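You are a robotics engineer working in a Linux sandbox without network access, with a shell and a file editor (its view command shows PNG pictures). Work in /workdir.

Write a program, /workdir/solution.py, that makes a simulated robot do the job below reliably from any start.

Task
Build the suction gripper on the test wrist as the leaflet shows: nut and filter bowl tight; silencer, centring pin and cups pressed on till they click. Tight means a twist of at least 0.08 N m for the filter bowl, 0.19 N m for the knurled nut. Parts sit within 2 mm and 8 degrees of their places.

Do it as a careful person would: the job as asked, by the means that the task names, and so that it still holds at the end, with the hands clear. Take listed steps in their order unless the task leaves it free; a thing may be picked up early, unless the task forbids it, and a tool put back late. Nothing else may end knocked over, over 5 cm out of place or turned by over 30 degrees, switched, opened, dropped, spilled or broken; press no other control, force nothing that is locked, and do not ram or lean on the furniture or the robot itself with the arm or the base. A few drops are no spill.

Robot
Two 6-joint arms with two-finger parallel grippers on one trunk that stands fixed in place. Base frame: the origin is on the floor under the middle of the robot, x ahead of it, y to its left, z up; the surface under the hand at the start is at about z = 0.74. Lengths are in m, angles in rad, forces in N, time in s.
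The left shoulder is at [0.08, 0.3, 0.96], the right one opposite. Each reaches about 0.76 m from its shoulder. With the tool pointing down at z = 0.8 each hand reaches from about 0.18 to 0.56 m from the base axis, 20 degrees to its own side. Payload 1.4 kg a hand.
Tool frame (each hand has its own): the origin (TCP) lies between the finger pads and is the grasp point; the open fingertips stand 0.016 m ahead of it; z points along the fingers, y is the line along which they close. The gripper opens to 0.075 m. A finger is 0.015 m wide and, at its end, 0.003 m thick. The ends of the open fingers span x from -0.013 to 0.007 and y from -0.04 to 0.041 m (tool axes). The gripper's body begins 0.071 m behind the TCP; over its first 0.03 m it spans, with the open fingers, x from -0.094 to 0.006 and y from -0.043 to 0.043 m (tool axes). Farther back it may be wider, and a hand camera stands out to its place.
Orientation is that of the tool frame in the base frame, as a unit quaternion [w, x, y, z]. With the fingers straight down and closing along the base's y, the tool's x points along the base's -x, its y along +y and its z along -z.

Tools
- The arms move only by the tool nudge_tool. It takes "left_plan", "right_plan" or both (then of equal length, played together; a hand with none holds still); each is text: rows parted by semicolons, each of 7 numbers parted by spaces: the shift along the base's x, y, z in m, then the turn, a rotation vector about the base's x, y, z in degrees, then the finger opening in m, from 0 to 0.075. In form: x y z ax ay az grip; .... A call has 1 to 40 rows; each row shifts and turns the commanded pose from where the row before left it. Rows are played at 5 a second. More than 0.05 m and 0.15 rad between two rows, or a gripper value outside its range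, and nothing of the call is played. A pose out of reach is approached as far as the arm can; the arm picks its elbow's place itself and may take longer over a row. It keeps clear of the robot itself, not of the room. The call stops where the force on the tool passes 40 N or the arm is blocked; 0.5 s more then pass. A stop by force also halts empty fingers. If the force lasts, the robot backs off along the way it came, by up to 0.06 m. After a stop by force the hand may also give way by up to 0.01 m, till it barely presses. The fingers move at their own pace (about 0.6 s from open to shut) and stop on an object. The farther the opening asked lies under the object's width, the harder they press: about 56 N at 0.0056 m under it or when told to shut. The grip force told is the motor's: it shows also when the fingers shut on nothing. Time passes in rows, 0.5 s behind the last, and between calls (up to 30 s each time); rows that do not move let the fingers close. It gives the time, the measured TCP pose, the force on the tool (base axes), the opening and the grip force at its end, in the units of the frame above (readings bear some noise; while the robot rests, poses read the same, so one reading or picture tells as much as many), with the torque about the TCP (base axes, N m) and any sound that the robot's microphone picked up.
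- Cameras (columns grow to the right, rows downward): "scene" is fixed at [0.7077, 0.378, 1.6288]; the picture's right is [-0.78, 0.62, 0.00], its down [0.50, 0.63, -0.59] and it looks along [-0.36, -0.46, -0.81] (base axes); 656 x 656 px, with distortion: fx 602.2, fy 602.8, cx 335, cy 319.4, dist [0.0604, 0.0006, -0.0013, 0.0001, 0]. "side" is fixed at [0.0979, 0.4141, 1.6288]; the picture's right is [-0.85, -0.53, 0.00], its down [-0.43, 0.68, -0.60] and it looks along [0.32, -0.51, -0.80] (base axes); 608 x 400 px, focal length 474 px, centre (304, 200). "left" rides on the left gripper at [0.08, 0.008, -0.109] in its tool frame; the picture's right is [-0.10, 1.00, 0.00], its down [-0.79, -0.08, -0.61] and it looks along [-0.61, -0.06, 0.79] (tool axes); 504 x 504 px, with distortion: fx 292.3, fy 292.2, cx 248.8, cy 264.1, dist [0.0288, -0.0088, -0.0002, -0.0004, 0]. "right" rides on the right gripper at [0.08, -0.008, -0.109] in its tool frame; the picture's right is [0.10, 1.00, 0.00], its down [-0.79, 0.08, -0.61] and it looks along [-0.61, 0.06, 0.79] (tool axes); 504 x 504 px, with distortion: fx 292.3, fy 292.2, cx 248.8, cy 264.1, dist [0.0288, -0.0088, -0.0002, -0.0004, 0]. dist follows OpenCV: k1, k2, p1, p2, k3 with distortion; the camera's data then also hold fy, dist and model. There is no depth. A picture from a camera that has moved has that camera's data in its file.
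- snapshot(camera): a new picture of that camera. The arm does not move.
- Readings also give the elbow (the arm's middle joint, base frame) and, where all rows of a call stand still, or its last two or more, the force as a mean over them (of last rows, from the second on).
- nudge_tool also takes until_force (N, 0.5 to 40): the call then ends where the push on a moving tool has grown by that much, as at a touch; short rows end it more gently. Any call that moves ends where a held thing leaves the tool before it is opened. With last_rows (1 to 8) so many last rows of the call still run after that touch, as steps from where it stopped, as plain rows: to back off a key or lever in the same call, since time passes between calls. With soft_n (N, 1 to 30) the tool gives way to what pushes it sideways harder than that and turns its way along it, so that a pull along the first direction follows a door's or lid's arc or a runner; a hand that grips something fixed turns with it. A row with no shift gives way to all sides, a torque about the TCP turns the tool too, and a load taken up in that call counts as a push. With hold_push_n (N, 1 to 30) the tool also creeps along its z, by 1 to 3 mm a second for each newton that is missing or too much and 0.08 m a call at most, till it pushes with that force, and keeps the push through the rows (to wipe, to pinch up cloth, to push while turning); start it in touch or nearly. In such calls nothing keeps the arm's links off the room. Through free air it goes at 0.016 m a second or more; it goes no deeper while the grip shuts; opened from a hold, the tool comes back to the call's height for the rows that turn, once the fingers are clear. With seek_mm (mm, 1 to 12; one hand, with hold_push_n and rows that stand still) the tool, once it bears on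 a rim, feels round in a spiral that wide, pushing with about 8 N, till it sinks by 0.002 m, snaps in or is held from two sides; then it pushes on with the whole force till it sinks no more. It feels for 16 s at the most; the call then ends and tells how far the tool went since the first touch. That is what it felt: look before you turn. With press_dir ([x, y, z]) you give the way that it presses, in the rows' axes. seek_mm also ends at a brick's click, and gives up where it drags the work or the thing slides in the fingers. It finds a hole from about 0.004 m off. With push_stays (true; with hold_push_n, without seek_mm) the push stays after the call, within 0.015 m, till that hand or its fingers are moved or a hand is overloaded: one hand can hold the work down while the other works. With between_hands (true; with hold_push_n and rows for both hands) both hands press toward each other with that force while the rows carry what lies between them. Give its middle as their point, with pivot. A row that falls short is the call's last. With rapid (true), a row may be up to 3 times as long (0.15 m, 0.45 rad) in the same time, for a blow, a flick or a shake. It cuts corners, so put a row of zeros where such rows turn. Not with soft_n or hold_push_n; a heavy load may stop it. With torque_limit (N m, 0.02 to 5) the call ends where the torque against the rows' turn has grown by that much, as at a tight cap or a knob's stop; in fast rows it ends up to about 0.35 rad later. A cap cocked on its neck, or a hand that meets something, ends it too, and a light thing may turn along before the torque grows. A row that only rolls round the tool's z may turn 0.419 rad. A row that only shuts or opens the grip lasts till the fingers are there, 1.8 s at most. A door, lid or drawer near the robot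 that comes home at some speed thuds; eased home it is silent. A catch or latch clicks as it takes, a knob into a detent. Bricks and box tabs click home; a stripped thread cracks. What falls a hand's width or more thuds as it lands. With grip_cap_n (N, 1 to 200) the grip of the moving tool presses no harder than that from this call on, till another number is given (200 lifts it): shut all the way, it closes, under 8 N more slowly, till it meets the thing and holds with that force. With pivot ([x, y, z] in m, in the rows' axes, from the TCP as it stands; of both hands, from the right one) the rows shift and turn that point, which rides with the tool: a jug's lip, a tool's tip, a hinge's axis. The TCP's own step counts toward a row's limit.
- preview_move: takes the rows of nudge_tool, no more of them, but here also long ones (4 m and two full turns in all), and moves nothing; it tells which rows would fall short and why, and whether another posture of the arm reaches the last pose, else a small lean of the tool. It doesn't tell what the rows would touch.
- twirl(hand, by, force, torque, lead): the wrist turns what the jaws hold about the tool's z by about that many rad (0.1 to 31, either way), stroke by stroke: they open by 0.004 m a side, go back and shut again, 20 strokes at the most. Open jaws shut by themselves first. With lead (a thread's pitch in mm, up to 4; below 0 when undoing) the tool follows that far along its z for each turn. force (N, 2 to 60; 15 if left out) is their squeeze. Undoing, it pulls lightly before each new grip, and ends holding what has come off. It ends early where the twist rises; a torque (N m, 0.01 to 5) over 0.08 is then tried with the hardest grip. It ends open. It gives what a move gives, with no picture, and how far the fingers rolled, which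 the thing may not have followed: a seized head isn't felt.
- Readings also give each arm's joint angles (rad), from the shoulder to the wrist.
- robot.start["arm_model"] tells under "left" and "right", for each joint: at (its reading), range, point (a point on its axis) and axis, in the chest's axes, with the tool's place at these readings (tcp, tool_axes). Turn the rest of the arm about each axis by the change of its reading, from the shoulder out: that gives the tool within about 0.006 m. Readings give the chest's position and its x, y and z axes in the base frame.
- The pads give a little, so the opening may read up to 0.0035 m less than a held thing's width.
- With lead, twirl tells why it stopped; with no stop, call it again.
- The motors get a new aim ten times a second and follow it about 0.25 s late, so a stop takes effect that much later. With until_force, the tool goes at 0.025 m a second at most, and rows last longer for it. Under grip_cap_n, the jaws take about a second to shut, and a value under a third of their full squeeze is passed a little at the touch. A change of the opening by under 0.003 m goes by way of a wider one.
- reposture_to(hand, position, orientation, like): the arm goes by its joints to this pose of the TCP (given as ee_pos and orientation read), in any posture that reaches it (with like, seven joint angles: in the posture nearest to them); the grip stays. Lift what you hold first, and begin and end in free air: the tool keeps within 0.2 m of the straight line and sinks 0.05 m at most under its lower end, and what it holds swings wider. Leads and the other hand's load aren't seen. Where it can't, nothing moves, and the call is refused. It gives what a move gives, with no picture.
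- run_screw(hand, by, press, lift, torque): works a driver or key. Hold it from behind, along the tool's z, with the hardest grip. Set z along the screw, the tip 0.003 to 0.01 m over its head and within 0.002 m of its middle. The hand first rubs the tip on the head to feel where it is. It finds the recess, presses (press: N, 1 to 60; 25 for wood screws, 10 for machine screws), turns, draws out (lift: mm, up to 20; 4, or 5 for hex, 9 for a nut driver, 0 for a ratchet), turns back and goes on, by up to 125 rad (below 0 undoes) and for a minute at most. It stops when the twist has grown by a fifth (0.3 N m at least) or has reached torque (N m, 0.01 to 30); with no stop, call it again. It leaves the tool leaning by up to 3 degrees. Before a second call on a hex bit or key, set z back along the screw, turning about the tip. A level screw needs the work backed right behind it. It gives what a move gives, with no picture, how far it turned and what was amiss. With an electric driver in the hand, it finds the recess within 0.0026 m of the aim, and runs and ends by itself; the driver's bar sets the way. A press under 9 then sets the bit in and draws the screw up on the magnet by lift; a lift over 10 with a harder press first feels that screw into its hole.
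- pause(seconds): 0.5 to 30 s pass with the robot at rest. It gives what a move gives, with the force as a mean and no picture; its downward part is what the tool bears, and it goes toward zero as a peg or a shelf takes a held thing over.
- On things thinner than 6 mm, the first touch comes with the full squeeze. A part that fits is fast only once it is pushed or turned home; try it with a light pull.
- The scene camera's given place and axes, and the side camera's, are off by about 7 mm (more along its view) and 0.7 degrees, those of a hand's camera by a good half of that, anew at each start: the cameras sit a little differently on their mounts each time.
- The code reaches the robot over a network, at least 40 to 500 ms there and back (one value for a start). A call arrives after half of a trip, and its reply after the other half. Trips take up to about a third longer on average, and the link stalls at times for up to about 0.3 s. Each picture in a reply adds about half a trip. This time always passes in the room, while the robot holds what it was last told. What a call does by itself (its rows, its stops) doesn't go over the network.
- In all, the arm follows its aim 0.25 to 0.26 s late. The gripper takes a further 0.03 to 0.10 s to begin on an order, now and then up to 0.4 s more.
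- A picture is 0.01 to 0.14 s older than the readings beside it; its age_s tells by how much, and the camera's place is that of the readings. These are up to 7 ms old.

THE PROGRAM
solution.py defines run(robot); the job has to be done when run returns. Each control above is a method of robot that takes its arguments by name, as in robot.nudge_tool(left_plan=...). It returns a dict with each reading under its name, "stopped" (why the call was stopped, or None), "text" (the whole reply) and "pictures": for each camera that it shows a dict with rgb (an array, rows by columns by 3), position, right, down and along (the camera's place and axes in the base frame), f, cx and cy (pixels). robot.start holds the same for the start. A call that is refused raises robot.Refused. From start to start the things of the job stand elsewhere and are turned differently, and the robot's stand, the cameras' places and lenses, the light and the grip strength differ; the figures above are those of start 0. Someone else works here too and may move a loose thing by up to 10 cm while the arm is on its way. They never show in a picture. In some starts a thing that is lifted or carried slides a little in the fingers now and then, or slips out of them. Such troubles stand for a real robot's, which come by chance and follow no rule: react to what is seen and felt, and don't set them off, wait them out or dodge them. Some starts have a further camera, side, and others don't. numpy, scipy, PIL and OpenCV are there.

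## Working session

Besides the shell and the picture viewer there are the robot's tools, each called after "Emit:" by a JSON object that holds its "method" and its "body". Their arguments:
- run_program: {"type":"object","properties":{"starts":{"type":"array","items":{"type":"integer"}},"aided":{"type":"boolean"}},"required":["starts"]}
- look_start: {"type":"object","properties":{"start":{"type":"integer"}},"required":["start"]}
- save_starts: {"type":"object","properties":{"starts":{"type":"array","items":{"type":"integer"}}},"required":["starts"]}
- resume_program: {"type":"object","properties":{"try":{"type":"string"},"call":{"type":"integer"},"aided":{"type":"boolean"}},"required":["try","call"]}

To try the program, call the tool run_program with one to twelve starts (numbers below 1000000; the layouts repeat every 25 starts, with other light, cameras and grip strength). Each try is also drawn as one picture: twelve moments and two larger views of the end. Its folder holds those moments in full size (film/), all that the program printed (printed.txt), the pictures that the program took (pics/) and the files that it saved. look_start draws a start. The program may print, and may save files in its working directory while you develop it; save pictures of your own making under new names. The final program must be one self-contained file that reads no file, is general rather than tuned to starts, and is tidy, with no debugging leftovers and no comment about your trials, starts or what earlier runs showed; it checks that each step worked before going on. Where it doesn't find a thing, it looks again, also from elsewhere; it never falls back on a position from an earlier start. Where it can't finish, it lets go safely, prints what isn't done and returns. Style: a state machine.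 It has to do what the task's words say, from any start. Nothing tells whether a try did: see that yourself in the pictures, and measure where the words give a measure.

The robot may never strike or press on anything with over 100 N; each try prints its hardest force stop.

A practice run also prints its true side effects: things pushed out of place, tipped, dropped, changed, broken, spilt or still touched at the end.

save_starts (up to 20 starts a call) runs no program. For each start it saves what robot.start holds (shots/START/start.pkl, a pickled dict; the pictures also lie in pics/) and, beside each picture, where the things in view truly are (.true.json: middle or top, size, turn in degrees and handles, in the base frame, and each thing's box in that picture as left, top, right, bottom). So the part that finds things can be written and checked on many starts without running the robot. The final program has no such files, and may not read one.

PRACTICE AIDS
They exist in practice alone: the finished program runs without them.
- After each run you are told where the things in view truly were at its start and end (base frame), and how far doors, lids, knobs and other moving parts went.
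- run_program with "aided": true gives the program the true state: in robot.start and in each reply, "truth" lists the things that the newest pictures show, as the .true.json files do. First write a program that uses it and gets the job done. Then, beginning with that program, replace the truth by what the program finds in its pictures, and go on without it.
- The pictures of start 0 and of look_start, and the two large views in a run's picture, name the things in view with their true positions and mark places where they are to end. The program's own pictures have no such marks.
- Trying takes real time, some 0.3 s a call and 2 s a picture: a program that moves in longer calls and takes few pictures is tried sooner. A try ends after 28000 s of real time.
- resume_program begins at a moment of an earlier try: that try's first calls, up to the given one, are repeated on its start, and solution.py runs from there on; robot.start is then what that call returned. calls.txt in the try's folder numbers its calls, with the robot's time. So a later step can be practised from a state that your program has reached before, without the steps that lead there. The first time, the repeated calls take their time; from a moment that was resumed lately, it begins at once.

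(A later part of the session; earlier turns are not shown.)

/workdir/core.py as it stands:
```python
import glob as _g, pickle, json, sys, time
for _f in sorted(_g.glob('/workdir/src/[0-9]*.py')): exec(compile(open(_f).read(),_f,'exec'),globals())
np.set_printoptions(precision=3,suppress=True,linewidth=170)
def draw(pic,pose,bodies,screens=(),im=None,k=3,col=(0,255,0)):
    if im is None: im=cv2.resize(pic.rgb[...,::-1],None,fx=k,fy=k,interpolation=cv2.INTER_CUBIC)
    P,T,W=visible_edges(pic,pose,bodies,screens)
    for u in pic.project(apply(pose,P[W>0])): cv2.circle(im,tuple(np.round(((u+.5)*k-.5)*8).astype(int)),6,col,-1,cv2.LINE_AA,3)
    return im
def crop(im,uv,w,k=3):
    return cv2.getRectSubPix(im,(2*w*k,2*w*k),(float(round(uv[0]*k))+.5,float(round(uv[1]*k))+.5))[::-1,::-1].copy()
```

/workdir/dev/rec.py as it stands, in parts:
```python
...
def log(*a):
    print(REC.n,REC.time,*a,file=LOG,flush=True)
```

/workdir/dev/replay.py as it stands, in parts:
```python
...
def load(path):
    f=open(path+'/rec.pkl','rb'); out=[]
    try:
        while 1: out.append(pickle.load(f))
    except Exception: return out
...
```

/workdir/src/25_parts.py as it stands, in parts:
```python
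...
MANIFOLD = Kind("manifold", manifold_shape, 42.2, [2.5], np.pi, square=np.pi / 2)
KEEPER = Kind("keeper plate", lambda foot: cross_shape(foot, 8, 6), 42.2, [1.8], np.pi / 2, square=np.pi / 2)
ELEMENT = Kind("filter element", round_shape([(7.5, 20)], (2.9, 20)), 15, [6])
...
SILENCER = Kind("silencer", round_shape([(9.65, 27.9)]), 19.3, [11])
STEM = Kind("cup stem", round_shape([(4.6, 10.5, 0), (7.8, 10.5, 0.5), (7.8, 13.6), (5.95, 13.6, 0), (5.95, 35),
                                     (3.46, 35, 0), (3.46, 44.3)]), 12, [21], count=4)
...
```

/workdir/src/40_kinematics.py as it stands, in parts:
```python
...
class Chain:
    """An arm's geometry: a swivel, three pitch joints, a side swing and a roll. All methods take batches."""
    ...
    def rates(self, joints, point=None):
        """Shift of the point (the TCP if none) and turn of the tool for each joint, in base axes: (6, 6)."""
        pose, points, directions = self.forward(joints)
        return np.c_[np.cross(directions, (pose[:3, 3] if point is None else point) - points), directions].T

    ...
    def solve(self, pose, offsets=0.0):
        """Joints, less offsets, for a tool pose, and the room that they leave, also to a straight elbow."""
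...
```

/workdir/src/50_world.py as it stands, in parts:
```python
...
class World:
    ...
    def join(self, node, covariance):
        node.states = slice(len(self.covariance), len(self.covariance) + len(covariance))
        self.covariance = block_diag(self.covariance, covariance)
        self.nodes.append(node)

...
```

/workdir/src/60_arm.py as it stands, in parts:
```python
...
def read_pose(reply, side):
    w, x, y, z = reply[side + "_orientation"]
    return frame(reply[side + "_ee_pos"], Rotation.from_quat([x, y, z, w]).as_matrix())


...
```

```bash
cd /workdir && export OMP_NUM_THREADS=1 OPENBLAS_NUM_THREADS=1 && cat > dev/last.py <<'E'
import sys; sys.path.insert(0,'/workdir/dev'); from replay import load
L=load(sys.argv[1]); 
for i in ([int(a) for a in sys.argv[2:]] or [len(L)-1]):
    n,k,r=L[i]; side='left' if 'left_plan' in k else 'right'; other='right' if side=='left' else 'left'
    print(i,n,{a:b for a,b in k.items() if 'plan' not in a},'stopped:',r['stopped']); print(' | '.join(l for l in r['text'].split('\n') if not l.startswith((other,'chest',side+'_joint',side+'_elbow',side+'_ori'))))
E
for s in 21 17 16; do python dev/last.py runs/016_start$s; done; grep -E "look" runs/016_start21/log.txt | tail -8 | cut -c1-170;  grep -E "look" runs/016_start17/log.txt | tail -8 | cut -c1-170; grep -E "\*|=====|RESULT|TROUBLE|stroke (l|r)" runs/016_start16/log.txt | sed -n '/= manif/,$p' | cut -c1-150 | sed 's/knurled//;s/cup stem//;s/keeper plate//' | grep -v before
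```

```text
212 nudge_tool {} stopped: stopped in row 20 (right hand): the held thing left the tool; the commanded pose is now the measured one
time: 498.7 | right_ee_pos: [0.5017, -0.1395, 0.8608] | right_force: [-0.2, 1.3, -0.1] | right_wrist_torque: [-0.04, -0.02, -0.04] | right_opening: 0.0251 | right_finger_force: 9.9 | right joints allow a turn about the tool's z of: [2.443, -1.745] | stopped in row 20 (right hand): the held thing left the tool; the commanded pose is now the measured one
268 nudge_tool {} stopped: stopped in row 23 (left hand): the held thing left the tool; the commanded pose is now the measured one
time: 541.8 | left_ee_pos: [0.4998, 0.0337, 0.8611] | left_force: [-2.4, 0.3, -1.4] | left_wrist_torque: [-0.02, 0.06, -0.07] | left_opening: 0.0 | left_finger_force: 0.3 | left joints allow a turn about the tool's z of: [1.571, -2.618] | stopped in row 23 (left hand): the held thing left the tool; the commanded pose is now the measured one
450 nudge_tool {} stopped: stopped in row 26 (left hand): the held thing left the tool; the commanded pose is now the measured one
time: 974.7 | left_ee_pos: [0.5033, 0.08, 0.8853] | left_force: [-3.8, 2.9, -0.7] | left_wrist_torque: [0.02, 0.11, -0.02] | left_opening: 0.0 | left_finger_force: 36.8 | left joints allow a turn about the tool's z of: [1.571, -2.618] | stopped in row 26 (left hand): the held thing left the tool; the commanded pose is now the measured one
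157 312.2   look bowl:+0.52/158/1 wris:+0.53/423/0 7/7 true [0.492, -0.147, 0.85] [0.834, 0.867] yaw -59.0 tilt 0 err [-0.  -0.2 -1.4]
160 321.8   look bowl:+0.44/158/0 wris:+0.53/380/12 7/7 true [0.492, -0.147, 0.85] [0.834, 0.867] yaw -59.0 tilt 0 err [-0.2 -0.  -1. ]
169 350.3   look bowl:+0.41/158/1 wris:+0.52/376/2 7/7 true [0.492, -0.147, 0.849] [0.833, 0.866] yaw 80.0 tilt 0 err [ 0.2 -0.2 -0. ]
177 377.9   look bowl:+0.39/158/4 wris:+0.53/375/3 7/7 true [0.493, -0.147, 0.848] [0.832, 0.865] yaw -140.0 tilt 0 err [ 0.3 -0.1  0.8]
185 405.7   look bowl:+0.48/157/3 wris:+0.52/377/3 6/7 true [0.493, -0.147, 0.847] [0.831, 0.864] yaw -1.0 tilt 0 err [ 0.9 -0.2  1.1]
193 433.8   look bowl:+0.44/157/1 wris:+0.49/379/2 6/7 true [0.494, -0.147, 0.846] [0.83, 0.863] yaw 136.0 tilt 0 err [ 0.4 -0.5  1.9]
201 461.0   look bowl:+0.43/158/18 wris:+0.50/380/1 6/7 true [0.496, -0.147, 0.846] [0.829, 0.862] yaw -64.0 tilt 0 err [ 0.1 -0.7  0.6]
209 488.9   look bowl:+0.46/158/1 wris:+0.51/384/2 6/7 true [0.496, -0.147, 0.846] [0.829, 0.862] yaw -64.0 tilt 0 err [ 0.2 -0.7 -0. ]
220 398.1   look bowl:+0.50/158/1 wris:+0.55/440/0 8/8 true [0.492, 0.053, 0.85] [0.834, 0.867] yaw 31.0 tilt 0 err [ 0.6  0.1 -0.5]
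223 405.4   look bowl:+0.46/158/0 wris:+0.52/340/0 7/7 true [0.492, 0.053, 0.85] [0.834, 0.867] yaw 31.0 tilt 0 err [ 0.5  0.3 -0.5]
230 426.5   look bowl:+0.56/157/9 wris:+0.53/343/0 6/7 true [0.49, 0.053, 0.849] [0.833, 0.866] yaw -146.0 tilt 0 err [ 1.1  0.5 -0.2]
237 447.5   look bowl:+0.60/157/1 wris:+0.55/347/1 6/7 true [0.491, 0.053, 0.849] [0.832, 0.865] yaw 34.0 tilt 0 err [ 0.2  0.3 -0.7]
244 468.7   look bowl:+0.58/157/11 wris:+0.51/348/1 7/7 true [0.493, 0.053, 0.848] [0.831, 0.864] yaw -144.0 tilt 0 err [-0.2 -0.1  0. ]
251 490.0   look bowl:+0.55/157/10 wris:+0.53/346/0 7/7 true [0.491, 0.053, 0.847] [0.831, 0.864] yaw 39.0 tilt 0 err [0.5 0.1 0. ]
258 511.7   look bowl:+0.55/151/6 wris:+0.55/350/0 6/7 true [0.49, 0.053, 0.846] [0.83, 0.863] yaw -141.0 tilt 0 err [0.5 0.1 0.2]
265 533.2   look bowl:+0.58/121/4 wris:+0.53/351/2 7/7 true [0.492, 0.053, 0.846] [0.829, 0.862] yaw 41.0 tilt 0 err [-0.6 -0.5 -0. ]
63 108.7 ===== manifold  1.4607628946347577 ('left', 15)
82 145.7 * manifold lined up [  2.4  -0.3 146.9  -0.2  -0.2   0.9] [-6.5, 3.6, -2.3] 
84 147.7 * manifold sunk [  3.5  -1.1 145.2  -0.   -0.2   1.1] [-7.1, 3.7, -0.4] 
86 153.5 * manifold wiggled [  3.6  -1.2 145.1   0.4   0.2   1.1] [-7.7, 4.2, 4.3] 
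93 166.1 * manifold lined up [  0.2   0.4 144.6   0.4  -0.1  -0.9] [3.2, -1.2, -2.9] 
95 168.1 * manifold sunk [ -0.4   0.3 137.5   0.9   0.5  -0.9] [-2.2, 1.3, -0.3] 
97 172.2 * manifold at gate [ 0.2 -0.2 98.4 -0.   0.2 -0. ] [0.7, -1.0, 1.0] 
99 175.7 * manifold through gate [-0.  -0.1 89.4  0.1  0.4 -0. ] [-1.1, 0.1, 6.0] 
101 178.7 * manifold pushed 3 [-0.  -0.1 89.5 -0.1  0.  -0. ] [3.5, -1.9, 1.9] 
105 184.1 RESULT manifold True [ 0.  -0.3 89.2 -0.4  0.4  0. ]
105 184.1 =====   1.6442230998157492 ('left', 20)
126 222.1 *  lined up [ -0.4   0.1 101.4  -0.2   0.3  -0.9] [-4.3, 2.3, 0.3] 
128 224.1 *  sunk [ 0.4 -0.4 95.9  0.   0.4 -1.3] [0.5, -0.2, 2.4] 
130 226.9 *  lowered [-0.3 -0.1 91.7 -0.3 -0.1  0.3] [5.8, -2.0, -1.4] 
132 229.8 *  pushed 3 [-0.3 -0.1 91.5 -0.1  0.1  0.3] [-7.1, 4.1, 2.1] 
136 235.3 RESULT  True [-0.3 -0.3 91.4 -0.5  0.4  0.2]
136 235.3 =====  relay 3.453546736984882 ('right', 45)
157 302.8 =====   0.2803152554421748 ('left', 15)
176 340.0 *  lined up [  0.8   0.  102.5  -0.1  -0.1   0.5] [-1.8, 1.3, -0.3] 
178 342.0 *  sunk [-0.6  0.3 91.4  0.3  0.8  0.2] [-5.6, 2.1, -0.4] 
180 344.8 *  pushed 3 [-0.3  0.1 91.3  0.  -0.2 -0. ] [2.5, 0.0, 1.6] 
184 350.3 RESULT  True [-0.5 -0.1 91.4 -0.3  0.3 -0.1]
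184 350.3 =====   0.3617097339862817 ('left', 10)
205 384.2 *  lined up [  0.5   0.9 101.7  -0.   -0.    0. ] [-3.3, 1.7, 0.8] 
207 386.1 *  sunk [-0.2  0.4 92.6  0.1  0.7  0. ] [-1.5, 1.1, 1.2] 
209 388.8 *  lowered [-0.1  0.3 91.8 -0.  -0.3 -0.1] [7.1, -2.1, 2.9] 
211 391.7 *  pushed 3 [-0.2  0.2 91.7 -0.1 -0.3 -0.1] [-4.2, 3.5, 3.0] 
215 396.7 RESULT  True [-0.4  0.  91.6 -0.1  0.6 -0.1]
215 396.7 =====   1.4457183064030308 ('right', 25)
234 432.9 *  lined up [  0.7   1.1 106.1   0.3  -0.6   0.6] [7.7, 7.2, -0.2] 
236 434.9 *  sunk [-0.5  0.2 93.9 -0.4  0.2  0.7] [-4.7, -5.2, -0.3] 
238 437.5 *  lowered [-0.5  0.6 91.9  0.   0.1  0.3] [7.5, 6.4, 4.3] 
240 440.5 *  pushed 3 [-0.4  0.7 91.9  0.2  0.1 -0. ] [5.9, 5.4, 5.8] 
244 445.7 RESULT  True [-0.5  0.4 92.   0.4 -0.2 -0.1]
244 445.7 =====   1.375886596594387 ('left', 15)
264 481.5 *  lined up [  0.2  -0.5 148.7  -0.2  -0.5  -0.3] [-6.6, 3.8, -3.0] 
266 483.5 *  sunk [  1.2  -0.6 145.4   0.   -0.6  -0.8] [-3.5, 1.0, -0.2] 
268 489.2 *  wiggled [ -1.    0.2 131.2   0.5   0.7  -0.9] [-3.7, 1.8, -0.6] 
270 491.6 *  at gate [ -0.9  -0.1 127.2   0.1  -0.   -0.1] [7.8, -4.1, 1.1] 
272 494.9 *  through gate [ -0.9   0.4 114.5   0.1   0.1   0.1] [0.5, -1.2, 1.3] 
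274 497.8 *  lowered [ -0.8   0.1 105.3  -0.2   0.    0.1] [1.5, -1.3, 3.8] 
276 500.6 *  pushed 3 [ -0.7   0.1 105.3  -0.2   0.    0. ] [-5.5, 3.0, 1.8] 
280 506.4 RESULT  True [ -1.1   0.1 105.4  -0.2   0.7  -0.3]
280 506.4 =====  nut  0.4198466797707965 ('left', 15)
299 537.8 *  nut lined up [  1.4  -0.6 147.2  -0.3   0.6  -0. ] [-8.7, 4.7, -1.8] 
301 539.7 *  nut sunk [ -0.4  -0.4 134.7   0.4   1.7  -0.1] [-2.3, 1.4, 0.5] 
303 542.7 *  nut lowered [ -0.2  -0.6 125.2   0.5   0.7  -0.2] [8.6, -4.0, -0.2] 
305 545.6 *  nut lowered [ -0.3  -0.1 120.3   0.1  -0.7  -0.1] [8.9, -4.5, 1.3] 
307 548.6 *  nut lowered [ -0.3  -0.  120.4  -0.   -1.   -0.1] [-3.4, 0.3, 4.7] 
309 551.6 *  nut pushed 3 [ -0.6   0.1 120.6   0.4  -0.5  -0.1] [-7.6, 2.0, 2.2] 
313 557.4 RESULT  nut True [ -0.7   0.5 121.5   0.8  -1.2   0.1]
313 557.4 stroke left 23 10.000000000000012
321 581.4 *  nut turned h 121.0 [-0.05, 0.04, 0.1] [  2.  37.  -3.   8.  14. -13.] 
330 607.0 *  nut turned h 121.0 [-0.02, 0.1, 0.08] [  1.  33.   4.  10.  16. -10.] 
338 632.0 *  nut turned h 120.9 [-0.03, 0.06, 0.05] [  2.  30. -22.  25.  13.  -9.] 
346 656.5 *  nut turned h 120.7 [-0.01, 0.06, 0.05] [  1.  27. -14.  14.  15. -17.] 
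354 681.4 *  nut turned h 120.4 [-0.04, 0.03, 0.08] [  1.  30. -15.  17.  11. -14.] 
362 706.4 *  nut turned h 119.9 [-0.04, 0.05, 0.09] [  3.  29. -13.   7.  15. -12.] 
370 730.7 *  nut turned h 119.4 [-0.08, 0.0, 0.07] [  3.  31. -16.   8.  16. -13.] 
378 755.3 *  nut turned h 118.9 [-0.03, 0.07, 0.08] [  4.  37. -18.  17.  16. -10.] 
386 779.8 *  nut turned h 118.4 [-0.06, 0.02, 0.09] [  0.  37. -20.  14.  18. -18.] 
394 804.3 *  nut turned h 118.2 [-0.1, 0.03, 0.11] [  3.  42. -18.   9.  16. -18.] 
402 828.8 *  nut turned h 117.7 [-0.02, 0.01, 0.15] [  3.  33. -19.  13.  16. -26.] 
410 853.8 *  nut turned h 117.4 [-0.03, -0.05, 0.13] [  4.  26.  -9.   6.  14. -16.] 
418 878.4 *  nut turned h 116.8 [-0.05, 0.01, 0.17] [  5.  29.  -4.   0.  17. -20.] 
426 903.0 *  nut turned h 116.7 [-0.06, 0.04, 0.14] [  5.  32. -18.   8.  23. -20.] 
434 927.8 *  nut turned h 116.7 [-0.05, 0.01, 0.12] [  3.  33. -12.   6.  16. -26.] 
442 952.3 *  nut turned h 116.8 [-0.06, -0.01, 0.22] [  3.  24.  -8.  16.  21. -29.] 
    self.play(list(aims) + [aims[-1]], touching=touching or force > 0, **options)
    r=_play(self,aims,*a,**k); import sys; f=sys._getframe
```

```bash
cd /workdir && export OMP_NUM_THREADS=1 OPENBLAS_NUM_THREADS=1 && grep -E "look nut" runs/016_start16/log.txt | tail -22 | cut -c1-170 | awk '{print $1,$4,$8,$9,$10,$11,$12,$13,$14,$15,$16,$18,$19,$20,$21}'; echo; tail -32 runs/016_start5/log.txt | grep -v "^ \|Trace" | cut -c1-200; echo; grep -A60 "= manifold" runs/016_start15/log.txt | grep -E "\*|==|look|inhand" | cut -c1-190 | tail -12; tail -30 runs/016_start15/log.txt | grep -A1 File | tail -12 | cut -c1-150
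```

```text
305 nut:+0.52/95/1 [0.493, 0.097, 0.871] [0.86, 0.882] yaw 105.0 tilt 0 [-0.1 -0.1 -1.2] 
307 nut:+0.52/95/0 [0.493, 0.097, 0.871] [0.86, 0.882] yaw 105.0 tilt 0 [-0.2 -0. -1.1] 
309 nut:+0.53/96/0 [0.493, 0.097, 0.871] [0.86, 0.882] yaw 105.0 tilt 0 [-0.5 0. -0.9] 
313 nut:+0.57/135/1 [0.493, 0.097, 0.871] [0.86, 0.882] yaw 105.0 tilt 0 [-0.7 0.3 -0. ]
315 nut:+0.52/135/1 [0.493, 0.097, 0.871] [0.86, 0.882] yaw 105.0 tilt 0 [-0.5 -0.1 -0.4] 
318 nut:+0.40/142/3 [0.493, 0.097, 0.871] [0.86, 0.882] yaw 105.0 tilt 0 [ 0. -0.5 -0.5]
326 nut:+0.48/143/2 [0.493, 0.097, 0.87] [0.859, 0.881] yaw -115.0 tilt 0 [-0. -1.2 0.5] 
335 nut:+0.47/143/1 [0.493, 0.097, 0.869] [0.858, 0.88] yaw 26.0 tilt 0 [ 0.3 -1.8 1.4]
343 nut:+0.51/142/1 [0.493, 0.097, 0.869] [0.858, 0.88] yaw 167.0 tilt 0 [ 0.2 -2.2 1.2]
351 nut:+0.48/140/1 [0.493, 0.097, 0.868] [0.857, 0.879] yaw -51.0 tilt 0 [ 0.1 -2.6 1.9]
359 nut:+0.44/140/1 [0.493, 0.097, 0.867] [0.856, 0.878] yaw 90.0 tilt 0 [ 0. -2.7 2.4]
367 nut:+0.44/140/1 [0.493, 0.097, 0.866] [0.855, 0.877] yaw -128.0 tilt 0 [-0. -2.9 2.9] 
375 nut:+0.47/137/1 [0.493, 0.097, 0.866] [0.855, 0.877] yaw 13.0 tilt 0 [ 0.1 -3. 2.5]
383 nut:+0.40/136/1 [0.493, 0.097, 0.865] [0.854, 0.876] yaw 154.0 tilt 0 [ 0.1 -3.3 3.
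391 nut:+0.42/135/0 [0.493, 0.097, 0.864] [0.853, 0.875] yaw -62.0 tilt 0 [-0.1 -3.4 3.7] 
399 nut:+0.43/134/1 [0.493, 0.097, 0.863] [0.852, 0.874] yaw 109.0 tilt 0 [ 0.1 -3.7 4.3]
407 nut:+0.48/133/0 [0.493, 0.097, 0.863] [0.852, 0.874] yaw 63.0 tilt 0 [ 0.1 -3.5 3.9]
415 nut:+0.50/132/1 [0.493, 0.097, 0.863] [0.852, 0.874] yaw 57.0 tilt 0 [ 0.1 -3.1 3.4]
423 nut:+0.50/133/0 [0.493, 0.097, 0.863] [0.852, 0.874] yaw 56.0 tilt 0 [ 0.2 -3. 3.3]
431 nut:+0.51/133/0 [0.493, 0.097, 0.863] [0.852, 0.874] yaw 51.0 tilt 0 [ 0.1 -3. 3.3]
439 nut:+0.49/134/0 [0.493, 0.097, 0.863] [0.852, 0.874] yaw 50.0 tilt 0 [ 0.3 -3.1 3.3]
447 nut:+0.46/132/0 [0.493, 0.097, 0.863] [0.852, 0.874] yaw 46.0 tilt 0 [ 0.2 -3. 3.2]

63 117.1   look body:+0.66/450/0 wris:+0.71/79/0 6/6 true [0.469, 0.032, 0.762] [0.74, 0.784] yaw -105.0 tilt 0 err [-0.1  0.2 -1.2]
64 120.1     follow take 7 lag [-10, 30, -1, -6, -10, 8] F [1.5, -0.2, 1.6] T [-0.04, 0.1, -0.03] op 50.0/0  
65 121.8     inch trim 5 lag [-10, 24, 0, -6, -12, -12] F [-2.8, -2.9, 2.1] T [-0.01, 0.03, 0.05] op 50.0/0  
66 123.5     inch trim 5 lag [-10, 23, -25, 21, -12, 12] F [-5.1, -4.8, 0.7] T [0.05, -0.03, -0.04] op 50.0/0  
67 125.2     inch trim 5 lag [-9, 23, -18, 16, -13, 11] F [-7.4, -6.1, 0.8] T [0.09, -0.01, -0.04] op 50.0/0  
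68 125.2   look body:+0.59/449/2 wris:+0.75/71/0 5/5 true [0.469, 0.032, 0.762] [0.74, 0.784] yaw -105.0 tilt 0 err [-0.   0.2 -1.3]
69 127.4     relax grip 3 lag [-2, 5, -8, 1, -2, -1] F [-3.2, -1.5, -0.6] T [0.05, 0.0, -0.04] op 50.0/0  
70 128.5     set_grip relax 1 lag [-3, 3, -5, 0, -2, -1] F [-2.4, -2.7, 0.4] T [0.12, -0.02, 0.01] op 35.9/51  
71 130.6     follow withdraw 7 lag [3, -53, -30, 9, 7, 11] F [-0.2, 1.1, -5.7] T [-0.01, -0.01, -0.02] op 35.9/51  
72 130.6   look body:+0.59/413/3 wris:+0.64/124/5 6/6 true [0.46, 0.025, 0.771] [0.746, 0.796] yaw -105.0 tilt 3 err [-0.1  0.3 -1.3]
72 130.6 inhand [ 0.5 -0.1 -1.4 -0.2  0.7 -0.2]
73 135.8 TROUBLE the right arm was stopped
74 140.1     follow sink 18 lag [26, -17, 11, 57, 18, 70] F [-7.7, -2.0, -1.0] T [-0.01, -0.02, -0.09] op 0.0/38  
<run_path>.Lost: the ejector body has left the fingers

124 224.7 ===== manifold  2.0517563547632705 ('left', 30)
126 235.6   look mani:+0.65/352/0 wris:+0.56/57/0 5/5 true [0.503, 0.181, 0.746] [0.74, 0.752] yaw 8.0 tilt 0 err [-0.3  0.1 -0.8]
128 238.2   look mani:+0.59/327/0  4/4 true [0.503, 0.181, 0.746] [0.74, 0.752] yaw 8.0 tilt 0 err [-0.3  0.1 -0.8]
133 245.7   look mani:+0.58/311/0  4/4 true [0.503, 0.181, 0.746] [0.74, 0.752] yaw 8.0 tilt 0 err [-0.3  0.1 -0.8]
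137 251.3   look mani:+0.40/247/8 wris:+0.55/44/0 5/5 true [0.504, 0.18, 0.774] [0.762, 0.786] yaw 8.0 tilt 10 err [-0.7 -0.2 -0.5]
137 251.3 inhand [ 0.7 -0.2 -0.5 -1.  -8.8  0.8]
139 259.5   look mani:+0.50/245/1 wris:+0.57/417/0 12/12 true [0.488, -0.002, 0.902] [0.895, 0.909] yaw -90.0 tilt 1 err [ 0.4  0.1 -0.3]
    self.arm.follow(self.arm.line(self.tool(max(before - 8 * MM, self.seat.height - MM)), 0.003), force=1)
--
  File "solution.py", line 1656, in run
    if not seat.part: checkpoint(b); do_seat(b,seat)
--
  File "solution.py", line 1640, in do_seat
    ins.sink(); ins.push(3)
--
  File "solution.py", line 1456, in sink
    self.arm.follow(self.arm.line(self.tool(max(before - 8 * MM, self.seat.height - MM)), 0.003), force=1)
--
  File "solution.py", line 931, in line
    raise Trouble("a place is out of reach")
```

```bash
cd /workdir && export OMP_NUM_THREADS=1 OPENBLAS_NUM_THREADS=1
python dev/last.py runs/016_start5 71 73; grep -A22 "= ejector" runs/016_start5/log.txt | grep -E "==|look|inhand" | cut -c1-190;  grep -A18 "= manifold" runs/016_start15/log.txt | tail -12| cut -c1-170; python - <<'E'
from util import *
import cv2
ims=[cv2.imread(p) for p in ('runs/016_start5/o_068.jpg','runs/016_start5/o_072.jpg','runs/016_start15/o_133.jpg','runs/016_start15/o_137.jpg')]
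import numpy as np
ims=[cv2.resize(i[100:800,150:850],(520,520),interpolation=cv2.INTER_AREA) for i in ims]
cv2.imwrite('v/a.jpg',np.vstack([np.hstack(ims[:2]),np.hstack(ims[2:])]))
E
```

```text
71 nudge_tool {} stopped: None
time: 130.6 | right_ee_pos: [0.4606, 0.016, 0.7736] | right_force: [-0.2, 1.1, -5.7] | right_wrist_torque: [-0.01, -0.01, -0.02] | right_opening: 0.0359 | right_finger_force: 51.9 | right joints allow a turn about the tool's z of: [2.618, -1.396]
73 nudge_tool {} stopped: stopped in row 11 (right hand): the held thing left the tool; the commanded pose is now the measured one
time: 135.8 | right_ee_pos: [0.448, -0.0969, 0.9207] | right_force: [-7.2, -3.3, -1.9] | right_wrist_torque: [-0.03, 0.08, 0.03] | right_opening: 0.0 | right_finger_force: 38.0 | right joints allow a turn about the tool's z of: [2.967, -1.222] | stopped in row 11 (right hand): the held thing left the tool; the commanded pose is now the measured one
35 57.9 ===== ejector body relay 3.630792927457067 ('left', 15)
38 68.2   look body:+0.60/459/0 wris:+0.53/281/1 6/6 true [0.511, 0.057, 0.762] [0.74, 0.784] yaw -9.0 tilt 0 err [ 0.1  0.1 -1.1]
40 71.0   look body:+0.56/458/0 wris:+0.51/212/2 4/4 true [0.511, 0.057, 0.762] [0.74, 0.784] yaw -9.0 tilt 0 err [ 0.  0. -1.]
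45 78.4   look body:+0.56/459/0 wris:+0.49/180/2 4/4 true [0.511, 0.057, 0.762] [0.74, 0.784] yaw -9.0 tilt 0 err [ 0.   0.  -1.1]
49 84.2   look body:+0.52/428/1 wris:+0.50/207/11 5/5 true [0.507, 0.058, 0.774] [0.75, 0.798] yaw -9.0 tilt 2 err [-0.1  0.7 -0.9]
49 84.2 inhand [-4.4  0.1 -4.9  0.5  0.  -0.1]
51 90.7   look body:+0.45/429/1 wris:+0.67/214/1 6/7 true [0.457, 0.04, 0.775] [0.751, 0.798] yaw -105.0 tilt 2 err [-0.4  0.2 -2. ]
54 95.7   look body:+0.44/429/0 wris:+0.73/170/0 5/6 true [0.465, 0.035, 0.762] [0.74, 0.785] yaw -105.0 tilt 0 err [-0.4  0.1 -1. ]
58 102.1 ===== ejector body  1.7175519405270614 ('right', 20)
61 114.3   look body:+0.68/452/0 wris:+0.81/72/0 6/6 true [0.469, 0.032, 0.762] [0.74, 0.784] yaw -105.0 tilt 0 err [-0.1  0.2 -1.2]
63 117.1   look body:+0.66/450/0 wris:+0.71/79/0 6/6 true [0.469, 0.032, 0.762] [0.74, 0.784] yaw -105.0 tilt 0 err [-0.1  0.2 -1.2]
68 125.2   look body:+0.59/449/2 wris:+0.75/71/0 5/5 true [0.469, 0.032, 0.762] [0.74, 0.784] yaw -105.0 tilt 0 err [-0.   0.2 -1.3]
72 130.6   look body:+0.59/413/3 wris:+0.64/124/5 6/6 true [0.46, 0.025, 0.771] [0.746, 0.796] yaw -105.0 tilt 3 err [-0.1  0.3 -1.3]
72 130.6 inhand [ 0.5 -0.1 -1.4 -0.2  0.7 -0.2]
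131 244.1     inch trim 5 lag [6, 22, 1, -13, 22, 10] F [-1.6, 1.4, 2.7] T [-0.02, 0.12, -0.08] op 55.9/0  
132 245.7     inch trim 5 lag [5, 20, 2, -16, 22, 10] F [-1.0, -0.5, 3.7] T [-0.12, 0.1, -0.13] op 55.9/0  
133 245.7   look mani:+0.58/311/0  4/4 true [0.503, 0.181, 0.746] [0.74, 0.752] yaw 8.0 tilt 0 err [-0.3  0.1 -0.8]
134 247.7     relax grip 3 lag [3, 1, -21, 12, 0, -3] F [-1.8, 1.0, 0.7] T [-0.09, -0.06, -0.02] op 55.7/0  
135 249.3     set_grip relax 1 lag [4, 1, -17, 11, 2, 0] F [-0.6, 0.7, 0.7] T [0.04, 0.05, 0.07] op 44.8/59  
136 251.3     follow withdraw 7 lag [-3, -29, -35, 23, -5, -6] F [-1.6, 1.5, -3.9] T [-0.04, -0.07, 0.05] op 43.2/48  
137 251.3   look mani:+0.40/247/8 wris:+0.55/44/0 5/5 true [0.504, 0.18, 0.774] [0.762, 0.786] yaw 8.0 tilt 10 err [-0.7 -0.2 -0.5]
137 251.3 inhand [ 0.7 -0.2 -0.5 -1.  -8.8  0.8]
138 259.5     follow travel_to 26 lag [8, 67, -136, 73, -17, -16] F [3.8, -1.3, 0.7] T [0.1, -0.02, 0.08] op 42.5/58  
139 259.5   look mani:+0.50/245/1 wris:+0.57/417/0 12/12 true [0.488, -0.002, 0.902] [0.895, 0.909] yaw -90.0 tilt 1 err [ 0.4  0.1 -0.3]
139 259.5 TROUBLE a place is out of reach
Traceback (most recent call last):
```

View /workdir/v/a.jpg

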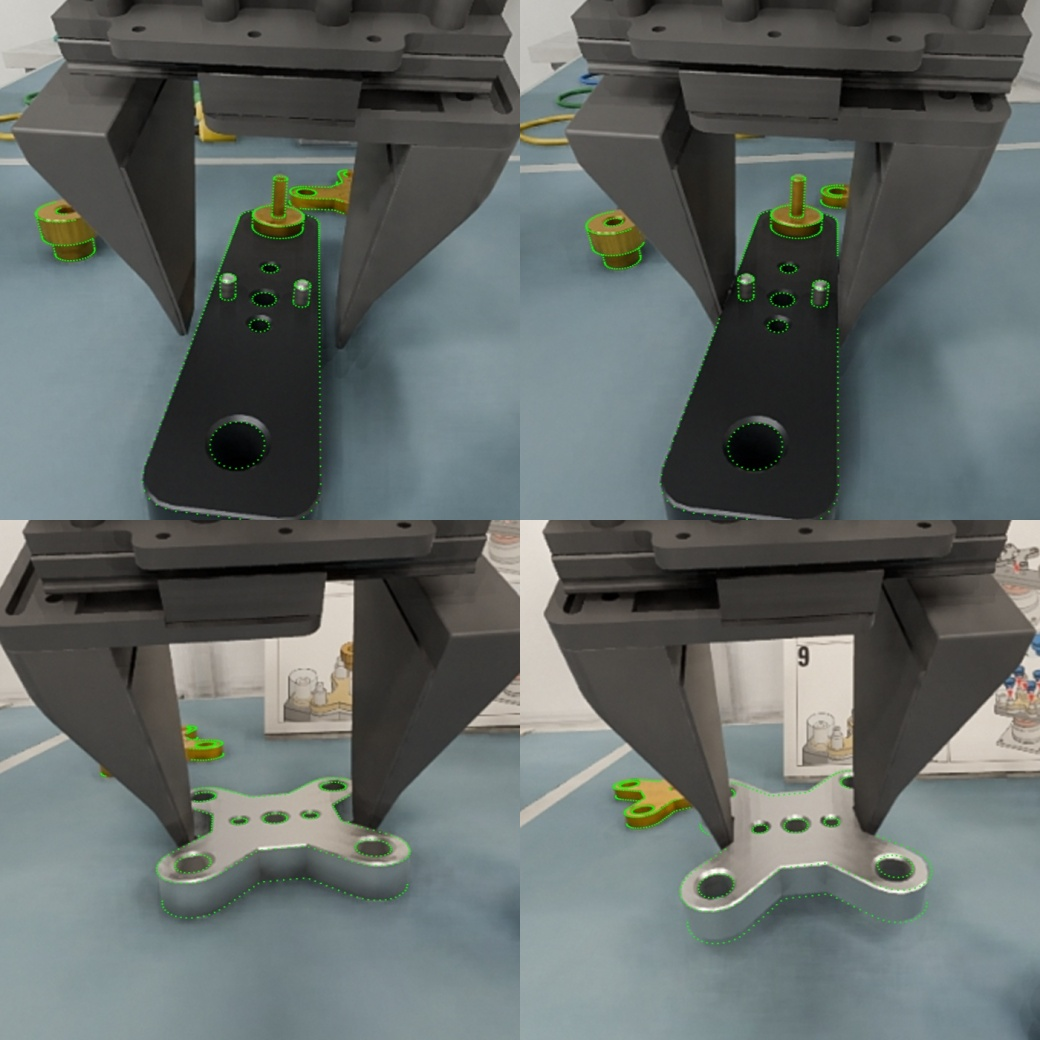

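```bash
cd /workdir && export OMP_NUM_THREADS=1 OPENBLAS_NUM_THREADS=1 && cat > /tmp/a.py <<'E'
from core import *
sys.path.insert(0,'dev'); from replay import load
import re,glob,collections
out=collections.defaultdict(list); sizes={}
for run in glob.glob('runs/016_*'):
    L=load(run); st=L[0][2]; C={s:Chain(st,s) for s in ('left','right')}; name=None
    for l in open(run+'/log.txt'):
        m=re.match(r'\d+ \S+ ===== (\w+ ?\w*)',l)
        if m: name=m[1].strip()
        m=re.match(r'(\d+) .*follow withdraw \d+ lag (\[.*?\]).* op (\S+)/(\d+)',l)
        if m:
            n,k,r=L[int(m[1])]; s='left' if 'left_plan' in k else 'right'; q=C[s].solve(read_pose(r,s))[0]; J=C[s].rates(q)
            out[name if int(m[4])>20 else 'none'].append((round(eval(m[2])[1]),round(r[s+'_force'][2],1),float(m[3])))
    for n,k,r in L[-30:]:
        for t in r.get('truth',[]): sizes[t['name'],t['foot_top_z'][0]>.78]=(t['size'],t['foot_top_z'])
for k,v in out.items(): print(k,v[:12])
for k in sorted(sizes): print(k,sizes[k])
E
python /tmp/a.py
```

```text
coupling [(-20, -3.9, 55.0), (-26, -3.4, 55.0), (-25, -3.5, 54.8), (-24, -4.0, 54.8), (-19, -4.1, 54.9)]
none [(-27, -2.7, 62.3), (-30, -3.0, 41.8), (-28, -3.3, 48.7), (-37, -2.3, 18.7), (-29, -3.5, 17.5), (-36, -3.5, 17.3), (-36, -2.5, 18.5), (31, -2.7, 18.5), (-34, -2.3, 48.5), (25, -2.8, 29.7), (-24, -2.2, 61.9), (-30, -3.1, 61.9)]
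ejector body [(-33, -6.8, 35.8), (-34, -6.1, 36.1), (-36, -6.6, 35.8), (-52, -5.9, 36.1), (-53, -5.7, 35.9), (-31, -6.4, 35.8), (-47, -4.7, 36.0)]
manifold [(-32, -4.0, 44.8), (-29, -3.9, 43.2)]
cup stem [(-43, -3.2, 10.6), (-36, -3.5, 10.6), (-36, -2.8, 10.6), (-30, -3.1, 10.4), (-13, -3.9, 10.5)]
keeper plate [(-40, -3.8, 41.7)]
knurled nut [(-35, -3.4, 23.7)]
coupling relay [(-34, -3.8, 54.9)]
filter element [(-41, -2.5, 13.6), (-22, -3.1, 13.8)]
nozzle cartridge [(-27, -3.6, 10.6), (-21, -3.4, 11.0)]
filter bowl [(-32, -2.7, 27.8), (-23, -2.1, 27.6)]
('centring pin', False) ([0.015, 0.015, 0.024], [0.74, 0.764])
('coupling', True) ([0.056, 0.056, 0.019], [0.795, 0.814])
('cup stem', False) ([0.016, 0.016, 0.045], [0.74, 0.785])
('cup stem', True) ([0.016, 0.016, 0.045], [0.831, 0.876])
('ejector body', False) ([0.144, 0.036, 0.044], [0.74, 0.784])
('ejector body', True) ([0.144, 0.036, 0.044], [0.807, 0.851])
('filter bowl', False) ([0.029, 0.029, 0.033], [0.74, 0.773])
('filter bowl', True) ([0.029, 0.029, 0.033], [0.829, 0.862])
('filter element', False) ([0.015, 0.015, 0.02], [0.74, 0.76])
('filter element', True) ([0.015, 0.015, 0.02], [0.835, 0.855])
('keeper plate', False) ([0.071, 0.071, 0.008], [0.74, 0.748])
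('keeper plate', True) ([0.071, 0.071, 0.008], [0.844, 0.852])
('knurled nut', False) ([0.025, 0.025, 0.022], [0.74, 0.762])
('knurled nut', True) ([0.025, 0.025, 0.022], [0.852, 0.874])
('manifold', False) ([0.071, 0.071, 0.012], [0.74, 0.752])
('manifold', True) ([0.071, 0.071, 0.012], [0.895, 0.909])
('nozzle cartridge', False) ([0.012, 0.012, 0.03], [0.74, 0.77])
('nozzle cartridge', True) ([0.012, 0.012, 0.03], [0.815, 0.845])
('silencer', False) ([0.02, 0.02, 0.028], [0.74, 0.768])
('suction cup', False) ([0.028, 0.028, 0.022], [0.74, 0.762])
```

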